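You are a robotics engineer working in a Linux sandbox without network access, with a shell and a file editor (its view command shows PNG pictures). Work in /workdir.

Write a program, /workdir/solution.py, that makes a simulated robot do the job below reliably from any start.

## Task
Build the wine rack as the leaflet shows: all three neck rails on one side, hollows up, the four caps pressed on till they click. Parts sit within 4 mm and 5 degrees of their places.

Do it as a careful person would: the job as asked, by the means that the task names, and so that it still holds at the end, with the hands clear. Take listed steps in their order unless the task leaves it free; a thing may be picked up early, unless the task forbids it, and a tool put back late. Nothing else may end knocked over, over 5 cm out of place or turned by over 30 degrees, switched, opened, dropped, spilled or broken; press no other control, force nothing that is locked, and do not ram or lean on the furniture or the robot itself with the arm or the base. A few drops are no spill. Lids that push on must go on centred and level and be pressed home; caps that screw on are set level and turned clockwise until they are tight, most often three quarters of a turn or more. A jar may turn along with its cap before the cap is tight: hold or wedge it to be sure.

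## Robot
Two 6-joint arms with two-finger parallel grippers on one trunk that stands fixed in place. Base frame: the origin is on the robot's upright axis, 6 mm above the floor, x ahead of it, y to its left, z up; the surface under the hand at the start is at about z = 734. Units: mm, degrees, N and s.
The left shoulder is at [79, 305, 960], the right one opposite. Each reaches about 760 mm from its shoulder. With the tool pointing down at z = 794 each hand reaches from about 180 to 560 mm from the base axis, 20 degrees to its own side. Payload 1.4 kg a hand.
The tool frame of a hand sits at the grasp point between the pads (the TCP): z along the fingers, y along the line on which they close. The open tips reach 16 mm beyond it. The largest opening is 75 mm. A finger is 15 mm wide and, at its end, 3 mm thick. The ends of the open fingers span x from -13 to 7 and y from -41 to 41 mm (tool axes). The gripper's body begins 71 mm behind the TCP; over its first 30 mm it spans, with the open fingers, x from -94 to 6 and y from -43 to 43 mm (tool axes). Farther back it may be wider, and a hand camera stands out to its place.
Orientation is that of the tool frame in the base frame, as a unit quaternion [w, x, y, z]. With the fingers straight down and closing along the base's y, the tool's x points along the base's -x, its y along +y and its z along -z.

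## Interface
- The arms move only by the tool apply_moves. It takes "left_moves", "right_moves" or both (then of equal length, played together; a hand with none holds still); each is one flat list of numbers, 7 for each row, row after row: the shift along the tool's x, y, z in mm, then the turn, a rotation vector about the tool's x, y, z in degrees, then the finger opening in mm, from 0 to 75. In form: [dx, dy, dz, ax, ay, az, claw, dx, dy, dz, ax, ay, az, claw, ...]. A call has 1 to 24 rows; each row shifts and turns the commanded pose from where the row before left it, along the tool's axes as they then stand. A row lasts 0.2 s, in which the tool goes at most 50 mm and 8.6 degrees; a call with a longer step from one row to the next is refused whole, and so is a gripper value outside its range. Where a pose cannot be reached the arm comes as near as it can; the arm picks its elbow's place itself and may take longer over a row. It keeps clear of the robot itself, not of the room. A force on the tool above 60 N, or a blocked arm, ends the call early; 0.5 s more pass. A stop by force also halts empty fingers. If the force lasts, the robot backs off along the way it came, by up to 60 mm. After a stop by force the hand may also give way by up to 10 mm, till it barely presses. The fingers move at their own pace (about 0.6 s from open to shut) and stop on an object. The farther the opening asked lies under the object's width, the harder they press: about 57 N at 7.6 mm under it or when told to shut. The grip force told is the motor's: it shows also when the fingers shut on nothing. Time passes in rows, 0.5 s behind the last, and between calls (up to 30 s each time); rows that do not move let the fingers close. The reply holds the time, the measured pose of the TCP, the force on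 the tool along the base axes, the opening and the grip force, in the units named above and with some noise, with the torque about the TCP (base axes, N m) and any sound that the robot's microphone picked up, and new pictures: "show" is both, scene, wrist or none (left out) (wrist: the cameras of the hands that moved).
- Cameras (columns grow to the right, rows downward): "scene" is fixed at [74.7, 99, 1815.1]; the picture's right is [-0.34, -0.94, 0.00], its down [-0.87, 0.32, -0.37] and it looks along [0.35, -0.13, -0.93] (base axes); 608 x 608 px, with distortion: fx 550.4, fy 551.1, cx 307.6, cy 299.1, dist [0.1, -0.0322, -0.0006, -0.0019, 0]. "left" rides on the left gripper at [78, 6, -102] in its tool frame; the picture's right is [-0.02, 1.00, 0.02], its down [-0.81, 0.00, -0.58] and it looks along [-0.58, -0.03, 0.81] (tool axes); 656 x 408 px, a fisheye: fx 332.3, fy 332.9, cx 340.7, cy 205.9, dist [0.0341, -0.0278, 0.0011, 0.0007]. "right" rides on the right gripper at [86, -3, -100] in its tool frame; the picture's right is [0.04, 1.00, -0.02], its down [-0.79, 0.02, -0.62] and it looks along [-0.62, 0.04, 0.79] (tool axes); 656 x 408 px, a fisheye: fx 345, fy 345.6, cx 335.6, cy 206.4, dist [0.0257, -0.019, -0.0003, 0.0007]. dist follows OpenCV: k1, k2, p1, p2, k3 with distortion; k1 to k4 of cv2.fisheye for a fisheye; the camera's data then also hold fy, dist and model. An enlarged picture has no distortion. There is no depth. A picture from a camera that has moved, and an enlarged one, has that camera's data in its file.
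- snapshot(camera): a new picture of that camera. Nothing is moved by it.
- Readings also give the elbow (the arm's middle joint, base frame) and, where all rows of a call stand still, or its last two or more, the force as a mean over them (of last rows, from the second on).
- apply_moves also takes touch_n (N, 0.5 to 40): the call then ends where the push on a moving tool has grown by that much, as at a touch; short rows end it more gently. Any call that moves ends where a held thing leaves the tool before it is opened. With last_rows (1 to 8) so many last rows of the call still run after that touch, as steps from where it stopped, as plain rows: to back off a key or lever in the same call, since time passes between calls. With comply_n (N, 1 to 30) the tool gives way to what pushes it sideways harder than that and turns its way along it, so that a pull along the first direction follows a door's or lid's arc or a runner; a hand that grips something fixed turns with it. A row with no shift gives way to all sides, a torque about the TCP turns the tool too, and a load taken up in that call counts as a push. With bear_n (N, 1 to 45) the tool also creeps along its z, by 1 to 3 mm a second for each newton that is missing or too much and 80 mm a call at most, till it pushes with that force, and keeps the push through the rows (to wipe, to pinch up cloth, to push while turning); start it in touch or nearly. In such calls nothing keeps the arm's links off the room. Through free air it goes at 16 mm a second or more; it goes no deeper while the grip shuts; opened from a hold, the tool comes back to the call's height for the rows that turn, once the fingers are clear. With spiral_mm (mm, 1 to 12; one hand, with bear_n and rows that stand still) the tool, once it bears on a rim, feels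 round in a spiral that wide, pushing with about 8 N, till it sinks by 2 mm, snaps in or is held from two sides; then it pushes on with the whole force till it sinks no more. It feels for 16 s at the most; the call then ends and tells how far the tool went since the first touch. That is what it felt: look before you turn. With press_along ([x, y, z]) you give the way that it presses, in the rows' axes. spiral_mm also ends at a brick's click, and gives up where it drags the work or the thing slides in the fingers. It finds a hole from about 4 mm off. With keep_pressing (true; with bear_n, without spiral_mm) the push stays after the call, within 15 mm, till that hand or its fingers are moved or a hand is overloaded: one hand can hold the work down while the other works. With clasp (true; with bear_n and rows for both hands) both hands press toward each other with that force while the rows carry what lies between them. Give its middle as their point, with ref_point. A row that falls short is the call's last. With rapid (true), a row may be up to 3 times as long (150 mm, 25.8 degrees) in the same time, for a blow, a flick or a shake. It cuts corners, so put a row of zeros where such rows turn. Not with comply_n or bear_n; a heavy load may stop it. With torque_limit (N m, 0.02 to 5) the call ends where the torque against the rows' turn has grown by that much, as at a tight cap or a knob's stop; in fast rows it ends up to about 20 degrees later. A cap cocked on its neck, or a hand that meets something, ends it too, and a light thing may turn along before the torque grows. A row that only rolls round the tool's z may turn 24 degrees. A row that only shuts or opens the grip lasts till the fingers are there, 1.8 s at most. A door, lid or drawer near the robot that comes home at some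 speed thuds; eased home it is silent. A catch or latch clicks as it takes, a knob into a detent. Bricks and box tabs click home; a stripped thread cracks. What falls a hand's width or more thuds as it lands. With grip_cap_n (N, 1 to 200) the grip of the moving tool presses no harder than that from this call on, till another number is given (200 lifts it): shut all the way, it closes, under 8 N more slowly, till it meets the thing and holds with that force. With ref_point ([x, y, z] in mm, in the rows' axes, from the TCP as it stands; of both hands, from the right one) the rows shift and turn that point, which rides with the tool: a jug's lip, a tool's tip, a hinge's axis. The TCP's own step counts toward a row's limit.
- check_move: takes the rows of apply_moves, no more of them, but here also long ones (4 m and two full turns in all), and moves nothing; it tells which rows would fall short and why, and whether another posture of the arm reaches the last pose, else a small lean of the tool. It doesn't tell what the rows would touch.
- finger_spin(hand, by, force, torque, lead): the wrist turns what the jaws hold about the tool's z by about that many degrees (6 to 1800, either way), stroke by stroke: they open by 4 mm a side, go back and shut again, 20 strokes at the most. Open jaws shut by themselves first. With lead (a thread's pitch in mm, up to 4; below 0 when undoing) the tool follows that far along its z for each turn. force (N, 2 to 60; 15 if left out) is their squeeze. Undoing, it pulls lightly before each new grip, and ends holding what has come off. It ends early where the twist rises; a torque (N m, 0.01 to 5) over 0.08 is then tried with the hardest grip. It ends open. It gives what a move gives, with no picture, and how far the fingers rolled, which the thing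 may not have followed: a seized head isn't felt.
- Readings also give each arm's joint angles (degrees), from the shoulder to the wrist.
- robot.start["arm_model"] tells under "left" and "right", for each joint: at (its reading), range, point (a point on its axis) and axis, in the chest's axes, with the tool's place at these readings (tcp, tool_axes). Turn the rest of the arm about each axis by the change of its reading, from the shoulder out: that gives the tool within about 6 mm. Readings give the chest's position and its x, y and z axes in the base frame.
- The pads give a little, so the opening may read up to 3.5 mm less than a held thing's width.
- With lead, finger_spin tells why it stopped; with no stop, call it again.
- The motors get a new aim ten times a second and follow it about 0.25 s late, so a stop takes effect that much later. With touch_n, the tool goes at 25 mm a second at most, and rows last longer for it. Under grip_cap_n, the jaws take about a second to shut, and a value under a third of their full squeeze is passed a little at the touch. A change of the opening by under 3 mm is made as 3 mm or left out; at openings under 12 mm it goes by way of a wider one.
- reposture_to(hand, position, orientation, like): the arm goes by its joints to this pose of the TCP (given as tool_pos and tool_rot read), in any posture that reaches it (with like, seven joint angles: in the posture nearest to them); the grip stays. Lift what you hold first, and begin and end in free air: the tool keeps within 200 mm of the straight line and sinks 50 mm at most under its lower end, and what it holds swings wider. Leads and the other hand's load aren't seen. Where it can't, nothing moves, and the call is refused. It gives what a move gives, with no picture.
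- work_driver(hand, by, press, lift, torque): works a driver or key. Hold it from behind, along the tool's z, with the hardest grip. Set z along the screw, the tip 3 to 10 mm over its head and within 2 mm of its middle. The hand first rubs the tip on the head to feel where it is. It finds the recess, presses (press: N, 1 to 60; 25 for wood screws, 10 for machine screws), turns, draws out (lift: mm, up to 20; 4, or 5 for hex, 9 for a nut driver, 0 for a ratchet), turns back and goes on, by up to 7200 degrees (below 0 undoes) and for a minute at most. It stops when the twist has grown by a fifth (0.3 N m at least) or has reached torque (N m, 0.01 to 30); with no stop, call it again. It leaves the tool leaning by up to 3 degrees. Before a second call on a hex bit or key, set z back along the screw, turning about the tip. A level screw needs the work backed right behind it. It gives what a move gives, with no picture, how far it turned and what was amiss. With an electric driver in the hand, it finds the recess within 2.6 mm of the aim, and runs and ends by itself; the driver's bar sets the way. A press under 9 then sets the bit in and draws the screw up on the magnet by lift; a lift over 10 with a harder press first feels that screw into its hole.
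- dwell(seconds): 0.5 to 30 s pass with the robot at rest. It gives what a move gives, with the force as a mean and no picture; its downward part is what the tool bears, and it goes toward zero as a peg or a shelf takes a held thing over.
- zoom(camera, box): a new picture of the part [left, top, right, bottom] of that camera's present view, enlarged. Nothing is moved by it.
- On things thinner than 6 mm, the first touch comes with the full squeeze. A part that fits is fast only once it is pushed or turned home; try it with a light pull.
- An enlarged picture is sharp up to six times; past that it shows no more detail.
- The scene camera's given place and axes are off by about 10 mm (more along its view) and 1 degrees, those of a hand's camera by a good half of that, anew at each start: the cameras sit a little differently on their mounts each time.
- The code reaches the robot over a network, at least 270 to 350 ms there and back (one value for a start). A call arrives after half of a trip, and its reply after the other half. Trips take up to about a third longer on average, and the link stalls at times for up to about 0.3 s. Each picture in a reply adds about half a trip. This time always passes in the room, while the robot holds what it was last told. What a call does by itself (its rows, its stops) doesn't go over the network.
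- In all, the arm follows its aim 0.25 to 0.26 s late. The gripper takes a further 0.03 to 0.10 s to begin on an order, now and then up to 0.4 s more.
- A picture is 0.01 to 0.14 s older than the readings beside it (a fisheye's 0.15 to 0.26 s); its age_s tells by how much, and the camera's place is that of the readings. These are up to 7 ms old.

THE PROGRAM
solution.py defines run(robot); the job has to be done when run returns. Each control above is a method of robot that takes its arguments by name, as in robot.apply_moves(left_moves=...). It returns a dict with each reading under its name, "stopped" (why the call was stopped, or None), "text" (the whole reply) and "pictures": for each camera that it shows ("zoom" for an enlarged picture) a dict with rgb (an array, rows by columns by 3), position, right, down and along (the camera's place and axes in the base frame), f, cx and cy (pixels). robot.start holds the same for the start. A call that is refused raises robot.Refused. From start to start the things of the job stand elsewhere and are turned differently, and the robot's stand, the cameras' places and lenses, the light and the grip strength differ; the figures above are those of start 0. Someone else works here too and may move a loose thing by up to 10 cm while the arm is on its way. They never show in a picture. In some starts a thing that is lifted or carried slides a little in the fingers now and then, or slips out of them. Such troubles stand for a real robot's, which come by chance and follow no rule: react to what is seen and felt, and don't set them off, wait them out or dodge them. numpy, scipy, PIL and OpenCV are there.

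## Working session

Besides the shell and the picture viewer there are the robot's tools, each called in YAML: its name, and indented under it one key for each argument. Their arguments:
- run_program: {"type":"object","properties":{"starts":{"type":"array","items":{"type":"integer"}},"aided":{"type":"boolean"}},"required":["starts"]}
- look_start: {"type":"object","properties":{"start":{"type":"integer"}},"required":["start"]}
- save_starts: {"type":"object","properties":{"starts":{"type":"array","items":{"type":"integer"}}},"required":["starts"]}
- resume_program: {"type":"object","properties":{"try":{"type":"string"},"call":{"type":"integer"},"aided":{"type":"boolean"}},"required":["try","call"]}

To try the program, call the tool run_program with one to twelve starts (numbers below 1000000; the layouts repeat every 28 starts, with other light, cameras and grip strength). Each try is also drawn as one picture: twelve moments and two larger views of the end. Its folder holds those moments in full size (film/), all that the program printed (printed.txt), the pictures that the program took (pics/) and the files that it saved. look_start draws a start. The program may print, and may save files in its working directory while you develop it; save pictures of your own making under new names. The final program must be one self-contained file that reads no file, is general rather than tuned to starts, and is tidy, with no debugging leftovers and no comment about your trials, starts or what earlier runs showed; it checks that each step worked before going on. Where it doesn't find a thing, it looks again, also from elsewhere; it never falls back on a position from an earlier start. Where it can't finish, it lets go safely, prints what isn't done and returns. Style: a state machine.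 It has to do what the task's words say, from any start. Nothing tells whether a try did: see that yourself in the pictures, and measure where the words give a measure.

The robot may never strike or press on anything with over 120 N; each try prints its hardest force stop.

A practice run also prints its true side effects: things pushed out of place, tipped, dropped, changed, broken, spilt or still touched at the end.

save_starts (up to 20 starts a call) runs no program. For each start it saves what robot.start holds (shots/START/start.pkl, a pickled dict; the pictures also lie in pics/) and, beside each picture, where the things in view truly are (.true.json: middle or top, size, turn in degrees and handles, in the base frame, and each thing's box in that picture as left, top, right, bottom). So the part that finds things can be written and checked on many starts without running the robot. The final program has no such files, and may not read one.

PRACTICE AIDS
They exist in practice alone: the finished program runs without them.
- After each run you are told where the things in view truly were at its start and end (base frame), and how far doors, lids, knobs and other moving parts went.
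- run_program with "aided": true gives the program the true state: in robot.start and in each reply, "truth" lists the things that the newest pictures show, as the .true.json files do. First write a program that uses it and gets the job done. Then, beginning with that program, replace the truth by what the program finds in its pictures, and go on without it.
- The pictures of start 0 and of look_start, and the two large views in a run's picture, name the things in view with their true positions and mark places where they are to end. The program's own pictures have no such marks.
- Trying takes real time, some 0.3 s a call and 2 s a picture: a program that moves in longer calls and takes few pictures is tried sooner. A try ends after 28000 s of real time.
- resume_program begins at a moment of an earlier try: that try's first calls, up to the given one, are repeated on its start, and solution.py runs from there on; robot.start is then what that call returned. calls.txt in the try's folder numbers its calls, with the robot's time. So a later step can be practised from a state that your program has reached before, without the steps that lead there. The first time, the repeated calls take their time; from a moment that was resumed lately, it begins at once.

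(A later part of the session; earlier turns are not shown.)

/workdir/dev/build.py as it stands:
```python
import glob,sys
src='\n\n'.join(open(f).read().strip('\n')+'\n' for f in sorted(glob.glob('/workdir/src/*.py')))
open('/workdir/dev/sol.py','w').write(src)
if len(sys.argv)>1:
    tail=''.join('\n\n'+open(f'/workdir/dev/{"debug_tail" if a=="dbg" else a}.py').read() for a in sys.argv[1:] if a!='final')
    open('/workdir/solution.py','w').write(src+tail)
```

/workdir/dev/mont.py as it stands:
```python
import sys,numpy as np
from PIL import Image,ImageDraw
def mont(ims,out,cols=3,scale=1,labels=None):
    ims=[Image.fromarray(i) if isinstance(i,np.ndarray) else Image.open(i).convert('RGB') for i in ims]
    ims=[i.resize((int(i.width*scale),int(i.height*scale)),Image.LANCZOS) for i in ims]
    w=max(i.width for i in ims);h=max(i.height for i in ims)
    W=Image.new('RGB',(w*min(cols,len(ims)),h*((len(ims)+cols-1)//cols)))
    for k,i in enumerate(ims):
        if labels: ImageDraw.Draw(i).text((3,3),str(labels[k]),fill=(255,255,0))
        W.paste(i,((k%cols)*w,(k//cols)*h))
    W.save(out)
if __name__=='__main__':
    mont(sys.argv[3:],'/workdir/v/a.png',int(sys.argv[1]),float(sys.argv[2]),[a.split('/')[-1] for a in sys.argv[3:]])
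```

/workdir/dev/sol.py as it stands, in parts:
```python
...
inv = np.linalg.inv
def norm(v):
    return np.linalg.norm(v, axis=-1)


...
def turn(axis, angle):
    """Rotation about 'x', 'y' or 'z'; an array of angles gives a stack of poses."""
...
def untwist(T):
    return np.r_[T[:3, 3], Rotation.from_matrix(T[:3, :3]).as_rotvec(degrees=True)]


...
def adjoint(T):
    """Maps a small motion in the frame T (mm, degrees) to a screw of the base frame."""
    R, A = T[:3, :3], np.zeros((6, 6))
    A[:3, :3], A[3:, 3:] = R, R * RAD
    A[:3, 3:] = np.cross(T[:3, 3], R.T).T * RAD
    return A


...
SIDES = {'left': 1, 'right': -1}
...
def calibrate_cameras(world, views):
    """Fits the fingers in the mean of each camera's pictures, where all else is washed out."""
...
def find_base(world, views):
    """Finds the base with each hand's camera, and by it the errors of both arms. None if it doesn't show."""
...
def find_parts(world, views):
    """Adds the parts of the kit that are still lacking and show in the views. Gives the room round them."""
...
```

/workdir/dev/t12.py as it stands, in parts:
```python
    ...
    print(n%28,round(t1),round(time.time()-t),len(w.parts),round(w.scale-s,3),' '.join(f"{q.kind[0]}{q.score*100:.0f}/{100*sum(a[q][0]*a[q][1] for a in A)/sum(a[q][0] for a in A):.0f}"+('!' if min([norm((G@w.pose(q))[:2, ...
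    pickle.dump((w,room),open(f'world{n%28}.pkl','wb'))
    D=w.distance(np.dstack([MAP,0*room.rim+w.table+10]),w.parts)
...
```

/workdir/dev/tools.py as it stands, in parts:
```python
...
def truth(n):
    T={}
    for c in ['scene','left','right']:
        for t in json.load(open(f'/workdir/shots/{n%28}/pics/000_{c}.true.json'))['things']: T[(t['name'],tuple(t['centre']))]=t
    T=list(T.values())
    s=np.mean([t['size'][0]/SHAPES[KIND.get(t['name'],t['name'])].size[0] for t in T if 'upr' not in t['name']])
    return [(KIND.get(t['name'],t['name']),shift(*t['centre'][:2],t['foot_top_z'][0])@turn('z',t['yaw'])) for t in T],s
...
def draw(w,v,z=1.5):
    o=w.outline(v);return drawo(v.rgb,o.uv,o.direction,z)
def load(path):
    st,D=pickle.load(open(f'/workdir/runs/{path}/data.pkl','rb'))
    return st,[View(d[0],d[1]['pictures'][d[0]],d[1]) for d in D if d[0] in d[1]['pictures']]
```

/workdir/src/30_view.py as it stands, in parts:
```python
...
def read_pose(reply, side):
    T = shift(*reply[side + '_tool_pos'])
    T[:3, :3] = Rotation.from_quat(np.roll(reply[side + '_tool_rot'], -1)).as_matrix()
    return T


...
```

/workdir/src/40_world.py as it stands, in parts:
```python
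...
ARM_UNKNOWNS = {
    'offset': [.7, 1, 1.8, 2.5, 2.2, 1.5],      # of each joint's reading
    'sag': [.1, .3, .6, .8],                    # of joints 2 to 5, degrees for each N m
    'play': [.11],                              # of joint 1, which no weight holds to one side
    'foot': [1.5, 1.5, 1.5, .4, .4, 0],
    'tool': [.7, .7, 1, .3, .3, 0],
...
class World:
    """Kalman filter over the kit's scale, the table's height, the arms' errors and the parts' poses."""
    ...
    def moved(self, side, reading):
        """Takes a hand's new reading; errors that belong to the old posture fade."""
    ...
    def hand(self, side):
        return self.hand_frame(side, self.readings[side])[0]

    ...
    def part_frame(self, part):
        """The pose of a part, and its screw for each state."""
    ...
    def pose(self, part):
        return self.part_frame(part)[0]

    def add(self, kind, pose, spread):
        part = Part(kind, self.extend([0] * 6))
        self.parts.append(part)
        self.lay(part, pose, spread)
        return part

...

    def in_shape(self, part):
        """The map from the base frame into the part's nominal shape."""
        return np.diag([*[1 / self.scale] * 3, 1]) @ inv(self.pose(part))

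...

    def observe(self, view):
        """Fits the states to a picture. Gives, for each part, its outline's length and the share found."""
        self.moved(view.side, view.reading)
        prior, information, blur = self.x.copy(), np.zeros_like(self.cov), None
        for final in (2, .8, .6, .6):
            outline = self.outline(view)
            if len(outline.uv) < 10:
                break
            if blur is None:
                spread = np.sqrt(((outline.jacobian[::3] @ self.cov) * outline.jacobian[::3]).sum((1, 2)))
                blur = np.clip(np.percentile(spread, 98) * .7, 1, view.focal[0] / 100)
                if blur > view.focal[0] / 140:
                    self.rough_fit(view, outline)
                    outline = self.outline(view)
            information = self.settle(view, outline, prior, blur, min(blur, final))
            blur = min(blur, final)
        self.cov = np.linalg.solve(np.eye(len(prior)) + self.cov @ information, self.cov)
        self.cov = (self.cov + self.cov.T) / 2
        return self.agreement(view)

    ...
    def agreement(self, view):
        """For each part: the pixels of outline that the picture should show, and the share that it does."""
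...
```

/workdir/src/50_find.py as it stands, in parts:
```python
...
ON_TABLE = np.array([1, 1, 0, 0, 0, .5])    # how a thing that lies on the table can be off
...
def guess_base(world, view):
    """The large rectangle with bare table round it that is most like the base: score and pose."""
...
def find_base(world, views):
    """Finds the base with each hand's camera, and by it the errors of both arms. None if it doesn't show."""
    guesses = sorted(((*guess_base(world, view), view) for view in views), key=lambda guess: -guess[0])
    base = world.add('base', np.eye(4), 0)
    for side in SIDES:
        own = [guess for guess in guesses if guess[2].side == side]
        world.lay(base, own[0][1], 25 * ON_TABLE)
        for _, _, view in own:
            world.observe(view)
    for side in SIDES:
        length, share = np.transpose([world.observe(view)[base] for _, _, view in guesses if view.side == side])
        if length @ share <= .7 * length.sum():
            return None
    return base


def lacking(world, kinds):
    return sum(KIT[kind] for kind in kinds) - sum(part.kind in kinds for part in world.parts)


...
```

View /workdir/v/a.png

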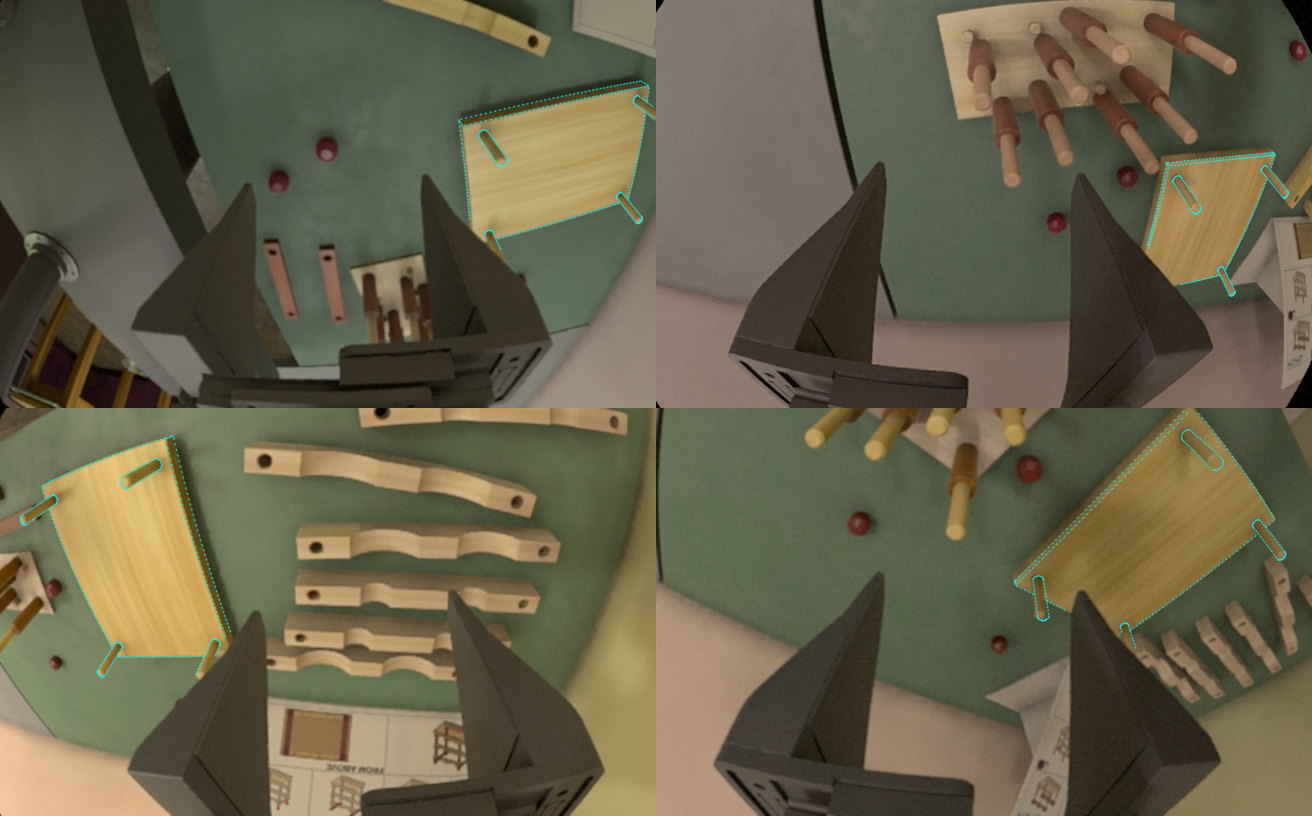

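```bash
cd /workdir && python - <<'E'
p='/workdir/src/40_world.py';s=open(p).read()
s=s.replace('''    def in_shape(''','''    def fuse(self, part, twin):
        """Takes two estimates of one part to be the same."""
        for noise in (25, .01):
            (A, by_part), (B, by_twin) = self.part_frame(part), self.part_frame(twin)
            J = inv(adjoint(A)) @ (by_part - by_twin)
            gain = self.cov @ J.T @ inv(J @ self.cov @ J.T + noise * np.eye(6))
            self.x += gain @ untwist(inv(A) @ B @ turn('z', 180 * (A[:3, 0] @ B[:3, 0] < 0)))
            self.cov -= gain @ J @ self.cov

    def in_shape(''')
s=s.replace("[.7, 1, 1.8, 2.5, 2.2, 1.5], ","[1, 1, 1.8, 2.5, 2.2, 1.5],  ").replace("'foot': [1.5, 1.5, 1.5,","'foot': [2, 2, 2,")
open(p,'w').write(s)
p='/workdir/src/50_find.py';s=open(p).read()
i=s.index("    base = world.add('base', np.eye(4), 0)");j=s.index('def lacking')
s=s[:i]+'''    twins = []
    for side in SIDES:
        own = [guess for guess in guesses if guess[2].side == side]
        world.parts.clear()
        twins.append(world.add('base', own[0][1], 25 * ON_TABLE))
        for _, _, view in own:
            world.observe(view)
    world.fuse(*twins)
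    for side in SIDES:
        length, share = np.transpose([world.observe(view)[twins[1]] for _, _, view in guesses if view.side == side])
        if length @ share <= .6 * length.sum():
            return None
    return twins[1]


'''+s[j:]
open(p,'w').write(s)
E
cd dev; python build.py; sed -i "s/^    pickle.dump((w,room)/    print('     ',[(w.x[w.arm[h]['offset']][0].round(1).item(),w.x[w.arm[h]['foot']][:5].round(1).tolist()) for h in SIDES])\n&/" t12.py
timeout 500 python -u t12.py 0 > /tmp/o0 2>&1 & timeout 500 python -u t12.py 1 > /tmp/o1 2>&1; wait; cat /tmp/o0 /tmp/o1; python -c "
from tools import *
mont(sum([pickle.load(open(f'/tmp/ims{i}.pkl','rb')) for i in (0,1)],[]),'/workdir/v/a.png',4,.8,[0,2,4,6,8,12,17,23,1,3,5,7,9,14,19,26])"
```

```text
0 12 30 21 -0.001 n83/91 b81/97 n80/97 b78/98 b77/97 n77/97 u69/97 u66/97 u64/94 u63/91 u62/94 u62/96 u62/94 u61/95 s79/96 s75/99 c74/83 c72/69 c70/75 c67/70
      [(0.1, [0.8, 2.3, -0.0, -0.0, -1.0]), (-0.0, [-1.2, -1.8, -0.1, -0.1, -1.5])]
Traceback (most recent call last):
  File "/workdir/dev/t12.py", line 13, in <module>
    G=min((B@turn('z',a)@inv(w.pose(base)) for a in(0,180)),key=lambda T:abs(heading(T)))
  File "/workdir/dev/t12.py", line 13, in <genexpr>
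    G=min((B@turn('z',a)@inv(w.pose(base)) for a in(0,180)),key=lambda T:abs(heading(T)))
                             ~~~~~~^^^^^^
  File "/workdir/dev/sol.py", line 540, in pose
    return self.part_frame(part)[0]
           ~~~~~~~~~~~~~~~^^^^^^
  File "/workdir/dev/sol.py", line 525, in part_frame
    anchor = part.anchor.copy()
             ^^^^^^^^^^^
AttributeError: 'NoneType' object has no attribute 'anchor'
Traceback (most recent call last):
  File "/workdir/dev/t12.py", line 13, in <module>
    G=min((B@turn('z',a)@inv(w.pose(base)) for a in(0,180)),key=lambda T:abs(heading(T)))
  File "/workdir/dev/t12.py", line 13, in <genexpr>
    G=min((B@turn('z',a)@inv(w.pose(base)) for a in(0,180)),key=lambda T:abs(heading(T)))
                             ~~~~~~^^^^^^
  File "/workdir/dev/sol.py", line 540, in pose
    return self.part_frame(part)[0]
           ~~~~~~~~~~~~~~~^^^^^^
  File "/workdir/dev/sol.py", line 525, in part_frame
    anchor = part.anchor.copy()
             ^^^^^^^^^^^
AttributeError: 'NoneType' object has no attribute 'anchor'Traceback (most recent call last):
  File "<string>", line 3, in <module>
    mont(sum([pickle.load(open(f'/tmp/ims{i}.pkl','rb')) for i in (0,1)],[]),'/workdir/v/a.png',4,.8,[0,2,4,6,8,12,17,23,1,3,5,7,9,14,19,26])
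                          ~~~~^^^^^^^^^^^^^^^^^^^^^^^^^
FileNotFoundError: [Errno 2] No such file or directory: '/tmp/ims0.pkl'
```

```bash
cd /workdir/dev && cat > t9.py <<'E'
from tools import *
ims=[]
for n in (29,30):
    st,V=load(f'009_start{n}');P,s=truth(n);B=[T for k,T in P if k=='base'][0]
    w=World({h:read_pose(st,h) for h in SIDES});calibrate_cameras(w,V)
    ob=w.observe
    def o(v):
        w.moved(v.side,v.reading);H=w.hand(v.side);a=ob(v);l=list(a.values())[0];print(v.side[0],round(l[0]),round(l[1],2),norm(untwist(inv(H)@w.hand(v.side))[:3]).round(1),end=' | ');return a
    w.observe=o;fu=w.fuse
    def f(a,b):
        print('\n',untwist(inv(B)@w.pose(a)),untwist(inv(B)@w.pose(b)));fu(a,b);print(untwist(inv(B)@w.pose(a)),untwist(inv(B)@w.pose(b)),w.x[:2],[w.x[w.arm[h]['offset']] for h in SIDES],[w.x[w.arm[h]['foot']] for h in SIDES])
    w.fuse=f
    find_base(w,V);print()
E
python t9.py
```

```text
l 893 0.88 5.6 | l 950 0.97 3.0 | l 687 0.89 3.0 | l 558 0.97 0.5 | l 297 0.92 0.3 | l 331 0.98 2.9 | l 392 0.96 0.3 | l 158 0.96 0.4 | r 713 0.83 12.4 | r 944 0.76 1.8 | r 557 0.74 2.3 | r 721 0.87 1.3 | r 171 0.86 3.0 | r 0 0 0.0 | r 264 0.79 0.0 | r 220 0.65 0.3 | 
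 [ -3.37   1.13   6.8    0.     0.   179.69] [   5.92   -6.61   -3.04   -0.     -0.   -179.77]
[  1.6    5.02   7.01   0.     0.   179.14] [  1.58   4.98  -2.83   0.     0.   179.14] [-0.03 18.01] [array([-0.4 , -0.34, -0.82, -0.25,  1.12,  1.92]), array([-1.15,  0.24,  1.54, -1.14, -0.54, -0.23])] [array([-0.65,  0.16,  0.06,  0.16, -0.43,  0.  ]), array([ 0.8 ,  0.01, -0.56,  0.37, -1.03,  0.  ])]
l 904 0.49 0.9 | l 943 0.55 0.5 | l 684 0.56 0.9 | l 562 0.64 0.5 | l 302 0.54 0.1 | l 345 0.71 0.6 | l 390 0.64 0.2 | l 175 0.67 0.3 | 
l 1065 0.98 3.1 | l 1114 0.81 2.3 | l 861 0.96 3.4 | l 918 0.99 1.4 | l 630 0.96 2.1 | l 634 0.99 0.9 | l 707 0.98 0.3 | l 311 0.93 0.7 | r 1097 0.74 12.7 | r 681 0.76 1.8 | r 860 0.76 5.5 | r 841 0.78 1.3 | r 529 0.74 0.8 | r 0 0 0.0 | r 0 0 0.0 | r 260 0.76 1.2 | 
 [  5.81  -1.3    8.44   0.     0.   179.78] [  0.93  -8.19  -0.38   0.     0.   179.96]
[   4.64   -7.08   10.26   -0.     -0.   -179.69] [   4.52   -6.94    1.44   -0.     -0.   -179.71] [-0.02 21.26] [array([ 1.32, -0.52, -0.94,  2.15,  1.34,  2.95]), array([ 0.49, -0.24,  1.22, -2.25,  0.57,  2.66])] [array([ 0.59,  1.46,  0.35,  0.23, -0.32,  0.  ]), array([-0.66, -1.56, -0.94,  0.45, -0.67,  0.  ])]
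l 1060 0.59 0.4 | l 1099 0.48 1.1 | l 878 0.53 0.8 | l 895 0.51 1.3 | l 645 0.56 0.2 | l 634 0.6 0.7 | l 712 0.68 0.4 | l 299 0.57 0.3 | 
```

```bash
cd /workdir && python - <<'E'
p='/workdir/src/50_find.py';s=open(p).read()
i=s.index("    guesses = sorted(((*guess_base");j=s.index('def lacking')
s=s[:i]+'''    twins = []
    for side in SIDES:
        world.parts.clear()
        guesses = sorted(((*guess_base(world, view), view) for view in views if view.side == side),
                         key=lambda guess: -guess[0])
        twins.append(world.add('base', guesses[0][1], 25 * ON_TABLE))
        for _, _, view in guesses:
            world.observe(view)
    world.fuse(*twins)
    for side in SIDES:
        length, share = np.transpose([world.observe(view)[twins[1]] for view in views if view.side == side])
        if length @ share <= .6 * length.sum():
            return None
    return twins[1]


'''+s[j:]
open(p,'w').write(s)
E
cd dev; python build.py; sed -i "s/w.x\[w.arm\[h\]\['offset'\]\]\[0\].round(1).item()/w.x[w.arm[h]['sag']].round(1).tolist()/; s/\[:5\].round/[3:5].round/" t12.py
timeout 500 python -u t12.py 0 > /tmp/o0 2>&1 & timeout 500 python -u t12.py 1 > /tmp/o1 2>&1; wait; cat /tmp/o0 /tmp/o1; python -c "
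from tools import *
mont(sum([pickle.load(open(f'/tmp/ims{i}.pkl','rb')) for i in (0,1)],[]),'/workdir/v/a.png',4,.8,[0,2,4,6,8,12,17,23,1,3,5,7,9,14,19,26])"
```

```text
0 13 32 21 0.0 n84/91 n80/97 b79/98 b79/98 b78/96 n78/97 u68/96 u67/97 u65/93 u64/93 u63/95 u62/94 u62/92 u61/95 s81/95 s77/99 c76/79 c74/79 c73/76 c71/73
      [([0.0, -0.2, 0.5, -0.0], [0.1, -0.9]), ([0.0, -0.3, 0.5, -0.1], [-0.2, -1.3])]
2 12 30 21 0.001 n81/96 b79/95 b78/97 n76/95 n73/94 b62/95 u65/97 u63/93 u62/97 u61/95 u59/93 u58/95 u53/90 u47/91 s77/98 s76/90 c74/70 c69/68 c58/61 c53/67
      [([0.0, -0.1, 0.7, -0.1], [0.2, -0.8]), ([0.0, 0.1, 0.4, -0.1], [-0.3, -1.0])]
4 12 31 21 -0.004 n80/94 n79/93 n79/97 b78/97 b73/95 b61/94 u74/95 u73/94 u71/98 u71/97 u68/96 u67/97 u65/96 u64/96 s85/90 s83/99 c76/71 c76/83 c72/83 c53/81
      [([0.0, 0.3, 0.9, -0.1], [0.4, -1.1]), ([0.0, 0.1, 0.8, -0.0], [-0.4, -0.6])]
6 12 33 21 0.001 b85/95 b85/99 b84/92 n83/97 n83/97 n75/94 u71/95 u70/95 u68/94 u66/96 u64/95 u62/93 u61/94 u57/96 s89/98 s87/92 c85/91 c84/89 c82/87 c81/79
      [([0.0, -0.1, 0.6, 0.0], [0.1, -0.7]), ([0.0, -0.0, 0.1, -0.1], [0.0, -1.0])]
8 12 31 21 -0.001 n81/95 b79/98 n78/94 b76/97 b71/95 n67/94 u70/97 u69/98 u66/97 u66/97 u65/96 u64/92 u60/95 u59/96 s85/100 s82/89 c80/81 c78/83 c77/87 c63/77
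      [([0.0, -0.1, 0.3, -0.0], [0.1, -0.4]), ([0.0, 0.0, 0.2, -0.0], [-0.2, -0.6])]
12 10 27 21 0.005 n82/91 b78/95 b78/93 b74/98 n71/97 n70/95 u68/95 u61/94 u60/97 u59/96 u57/94 u54/90 u51/96 u50/97 s85/98 s84/95 c78/86 c76/87 c65/82 c51/90
      [([0.0, -0.2, 0.7, -0.1], [-0.1, -0.5]), ([0.0, 0.1, 0.4, -0.0], [0.0, -0.6])]
17 10 26 21 -0.003 b82/99 b74/99 n73/97 b70/94 n70/91 n68/95 u71/99 u69/94 u66/96 u65/95 u64/95 u62/96 u59/93 u57/92 s86/97 s82/86 c77/90 c73/80 c69/80 c68/85
      [([0.0, -0.1, 0.3, -0.0], [0.1, -0.7]), ([0.1, -0.0, 0.2, -0.0], [-0.3, -0.6])]
23 10 26 21 -0.019 n55/51! b53/48! n51/51! b50/68! n50/72 b48/53! u66/97 u65/97 u64/97! u60/98 u58/96! u57/97! u56/97! u54/95! s78/99 s77/96 c66/81 c60/73 c58/65 c56/62
      [([-0.1, 0.3, -0.1, -0.3], [0.4, 0.4]), ([0.1, -0.1, 0.7, 0.0], [-0.1, -0.8])]
1 12 30 21 0.002 n78/98 n76/97 b75/97 n74/90 b67/94 b62/93 u73/97 u64/95 u63/97 u60/98 u59/97 u59/91 u58/95 u56/90 s84/78 s81/88 c71/79 c69/70 c67/68 c63/70
      [([0.0, 0.1, 0.3, -0.1], [0.1, -0.6]), ([0.0, -0.0, 0.6, -0.1], [-0.2, -1.2])]
3 11 30 21 0.001 b80/95 b78/85 n76/97 n76/96 b75/97 n68/95 u73/94 u70/97 u66/94 u66/96 u65/93 u61/94 u55/96 u53/96 s88/94 s64/97 c79/83 c78/68 c76/76 c74/80
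      [([0.0, 0.0, 0.5, -0.1], [-0.5, -0.5]), ([0.0, 0.1, 0.2, 0.0], [-0.1, -0.6])]
5 11 31 21 -0.001 b86/92 b84/97 n83/95 n81/98 b80/98 n80/97 u73/98 u70/99 u70/99 u66/98 u65/97 u62/96 u61/94 u61/95 s85/86 s82/99 c78/87 c75/78 c71/72 c69/73
      [([0.1, -0.1, 0.3, -0.0], [0.2, -0.7]), ([0.0, 0.0, 0.3, -0.1], [-0.1, -1.0])]
7 12 30 21 0.0 b81/98 n77/97 n76/97 n71/96 b67/95 b63/94 u63/97 u59/97 u58/97 u58/96 u56/94 u55/95 u53/88 u52/95 s88/100 s84/82 c68/75 c66/70 c66/85 c63/69
      [([0.0, 0.0, 0.6, 0.0], [0.2, -1.1]), ([0.0, 0.2, 0.0, -0.0], [-0.1, -1.1])]
9 11 30 21 -0.001 n79/97 b77/98 n75/97 b75/98 b73/96 n72/93 u71/96 u68/98 u65/97 u64/98 u64/96 u62/97 u62/96 u58/97 s82/99 s68/99 c77/73 c77/68 c77/80 c75/76
      [([0.0, -0.2, 0.3, -0.1], [0.1, -1.1]), ([0.1, -0.2, 0.0, -0.1], [-0.2, -0.5])]
14 10 27 21 0.003 b75/97 n74/96 b73/98 n71/95 n71/94 b67/95 u70/95 u68/95 u66/99 u64/97 u61/96 u60/96 u59/94 u55/97 s86/92 s86/91 c74/84 c74/90 c73/90 c68/74
      [([0.0, 0.2, 0.7, -0.1], [-0.1, -0.9]), ([0.0, 0.1, 0.2, -0.0], [-0.0, -1.1])]
19 10 26 21 0.0 b81/99 n79/97 b79/99 b78/98 n77/97 n77/98 u70/96 u66/97 u65/95 u62/97 u62/98 u62/96 u60/97 u55/98 s83/93 s82/83 c79/94 c73/80 c71/78 c56/84
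      [([0.0, -0.1, 0.3, -0.0], [-0.0, -0.8]), ([0.0, -0.0, 0.2, 0.0], [-0.0, -1.0])]
26 10 26 21 0.002 b82/98 b82/91 n81/94 n81/96 b81/98 n68/93 u67/96 u66/91 u65/96 u61/94 u60/94 u56/93 u52/95 u51/96 s87/100 s84/89 c77/83 c76/68 c75/71 c58/68
      [([0.0, -0.2, 0.6, -0.1], [0.0, -0.1]), ([0.0, -0.0, 0.3, -0.0], [-0.1, -0.8])]
```

```bash
cd /workdir/dev && sed -i "s/'foot': \[2, 2, 2, .4, .4, 0\]/'foot': [2, 2, 2, .5, .8, 0]/" ../src/40_world.py && python build.py && sed -i "s/for n in (29,30)/for n in (23,)/; s/009_start/008_start/; s/calibrate_cameras(w,V)/calibrate_cameras(w,[v for v in V if v.gap>70]);[w.prepare(v) for v in V]/" t9.py && cat >> t9.py <<'E'
    find_parts(w,V)
    for v in V: ob(v)
    mont([draw(w,v,1) for v in V[:7] if ob(v)][:6],'/workdir/v/b.png',3,1)
    print(w.x[:2],[w.x[w.arm[h]['offset']] for h in SIDES],[w.x[w.arm[h]['mount']] for h in SIDES])
E
python t9.py
```

```text
l 1214 0.99 25.3 | l 1160 0.97 4.0 | l 1149 0.99 1.5 | l 822 0.58 3.7 | l 807 0.61 1.0 | l 271 0.98 0.5 | l 470 0.48 1.7 | r 868 0.98 2.4 | r 864 0.98 12.0 | r 811 0.36 2.7 | r 1067 0.47 3.6 | r 493 0.52 0.6 | r 244 0.54 0.5 | r 0 0 0.0 | 
 [ 11.52 -10.7   21.91   0.     0.     0.88] [-30.49  11.56  21.91   0.     0.    -2.64]
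[-24.14   3.39  18.82   0.     0.    -2.81] [-24.05   3.5   18.82   0.     0.    -2.77] [ 0.03 18.82] [array([-4.75, -0.08, -0.41, -5.52, -3.42, -5.18]), array([-0.06, -0.52,  0.64,  0.05, -0.78,  2.21])] [array([-1.9 , -2.98, -0.81,  0.09,  0.08,  0.  ]), array([ 1.75,  3.  ,  0.29, -0.53, -1.23, -0.  ])]
l 823 0.58 0.9 | l 272 0.98 0.4 | l 1150 0.99 0.4 | l 1214 0.97 3.4 | l 806 0.58 0.6 | l 1161 0.97 1.5 | l 473 0.48 1.2 | r 869 0.98 0.7 | r 0 0 0.0 | r 814 0.34 0.4 | r 1067 0.46 1.7 | r 493 0.52 0.1 | r 865 0.99 0.8 | r 245 0.55 0.3 | 
[ 0.04 12.25] [array([-4.74, -1.22, -0.2 , -6.19, -3.35, -4.6 ]), array([-1.01,  0.05,  1.89, -0.61, -0.89,  1.84])] [array([  1.65,   2.36, -16.34,  -0.19,  -0.2 ,  -0.68]), array([1.59, 2.61, 9.09, 0.03, 0.05, 0.12])]
```

View /workdir/v/a.png

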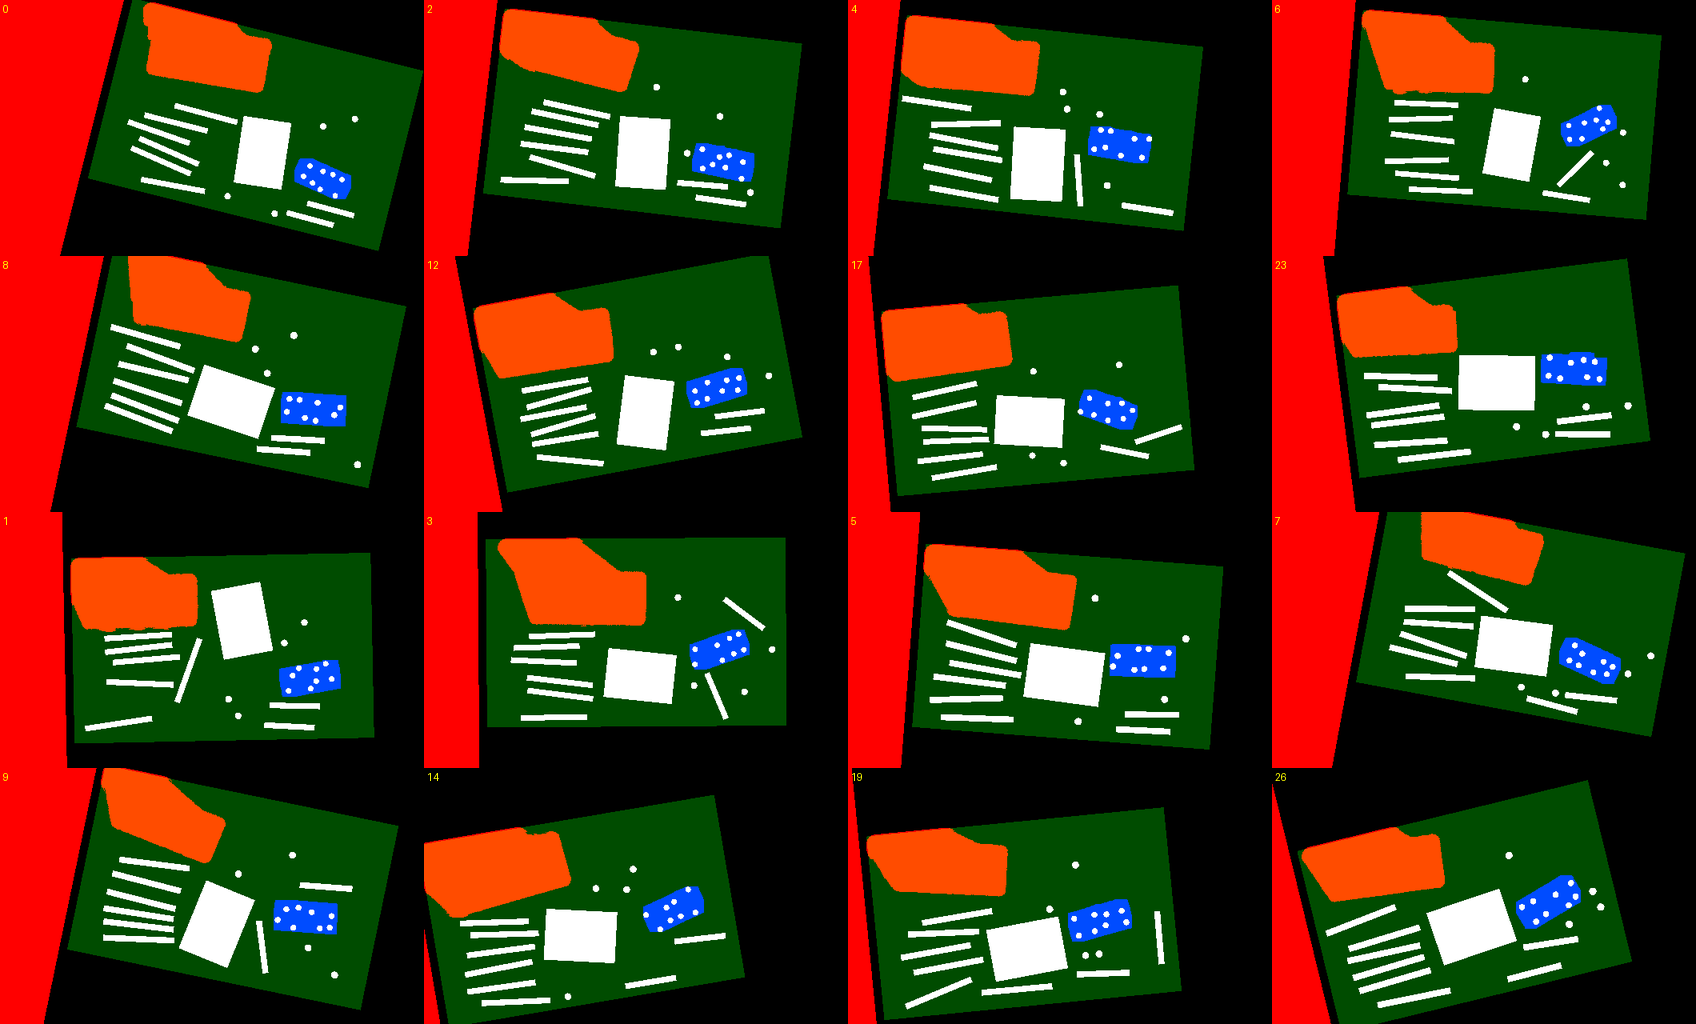

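```bash
cd /workdir && python - <<'E'
p='/workdir/src/40_world.py';s=open(p).read()
s=s.replace("[1, 1, 1.8, 2.5, 2.2, 1.5],  ","[1.8, 1.2, 2, 2.8, 2.5, 2],  ")
s=s.replace('''    def observe(self, view):
        """Fits the states to a picture. Gives, for each part, its outline's length and the share found."""
        self.moved(view.side, view.reading)
''','''    def observe(self, view, doubt=0):
        """Fits the states to a picture, with so many times more drift than usual. Gives its agreement."""
        self.moved(view.side, view.reading)
        drift = self.arm[view.side]['drift']
        self.cov[drift, drift] += np.diag(np.square(ARM_UNKNOWNS['drift'])) * doubt ** 2
''')
open(p,'w').write(s)
p='/workdir/src/50_find.py';s=open(p).read()
s=s.replace('''        for _, _, view in guesses:
            world.observe(view)
''','''        for doubt, (_, _, view) in itertools.product((12, 4), guesses):
            world.observe(view, doubt)
''')
open(p,'w').write(s)
E
cd dev; python build.py; python t9.py; sed -i "/^    print('     '/d" t12.py; sed -i "s/' '.join(f\"{q.kind\[0\]}.*/round(min(q.score for q in w.parts[1:]),2),round(w.table-B[2,3],1),untwist(G),np.round(max(min([norm((G@w.pose(q))[:2,3]-Q[:2,3]) for kk,Q in P if kk==q.kind and kk!='side tie'] or [0]) for q in w.parts),1),flush=True)/" t12.py
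timeout 500 python -u t12.py 0 > /tmp/o0 2>&1 & timeout 500 python -u t12.py 1 > /tmp/o1 2>&1; wait; cat /tmp/o0 /tmp/o1
```

```text
0 14 32 21 -0.0 0.6 7.8 [ 3.98  4.47 -7.8   0.    0.   -0.52] 2.7
2 13 30 21 0.002 0.47 2.5 [ 1.84 -1.96 -2.52  0.    0.   -0.18] 3.0
4 13 31 21 -0.004 0.53 5.8 [15.28 -1.78 -5.78  0.    0.   -0.95] 2.5
6 14 33 21 0.002 0.57 3.3 [-5.19  3.43 -3.27  0.    0.   -0.85] 2.3
8 13 31 21 -0.002 0.58 6.8 [-6.74 -0.1  -6.78  0.    0.    0.47] 1.9
12 10 27 21 0.005 0.49 -1.7 [-1.12  3.15  1.74  0.    0.   -1.15] 3.0
17 11 26 21 -0.003 0.56 5.1 [ 2.44 -1.05 -5.08  0.    0.    1.29] 1.6
23 11 27 21 -0.0 0.57 5.2 [-13.71  -0.01  -5.16   0.     0.     2.02] 1.7
1 13 32 21 0.003 0.54 -0.5 [-0.6  -3.3   0.45  0.    0.    1.41] 2.2
3 12 32 21 0.005 0.5 -0.1 [-2.06 -4.98  0.14  0.    0.    2.36] 2.9
5 13 32 21 -0.001 0.6 4.1 [-2.19  0.17 -4.1   0.    0.    0.77] 1.3
7 13 31 21 0.0 0.49 1.1 [ 2.54  6.31 -1.06  0.    0.   -1.73] 3.0
9 13 31 21 -0.002 0.56 6.8 [-7.27  4.09 -6.75  0.    0.   -0.89] 1.9
14 10 27 21 0.002 0.57 -1.3 [ 2.34  3.25  1.35  0.    0.   -1.28] 4.0
19 11 26 21 -0.001 0.49 3.7 [ 2.5  -0.33 -3.73  0.    0.    0.22] 1.1
26 10 26 21 0.003 0.51 1.9 [ 2.64  0.65 -1.89  0.    0.   -0.68] 1.8Traceback (most recent call last):
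  File "/workdir/dev/t9.py", line 13, in <module>
    find_base(w,V);print()
    ~~~~~~~~~^^^^^
  File "/workdir/dev/sol.py", line 870, in find_base
    world.observe(view, doubt)
    ~~~~~~~~~~~~~^^^^^^^^^^^^^
TypeError: o() takes 1 positional argument but 2 were given
```

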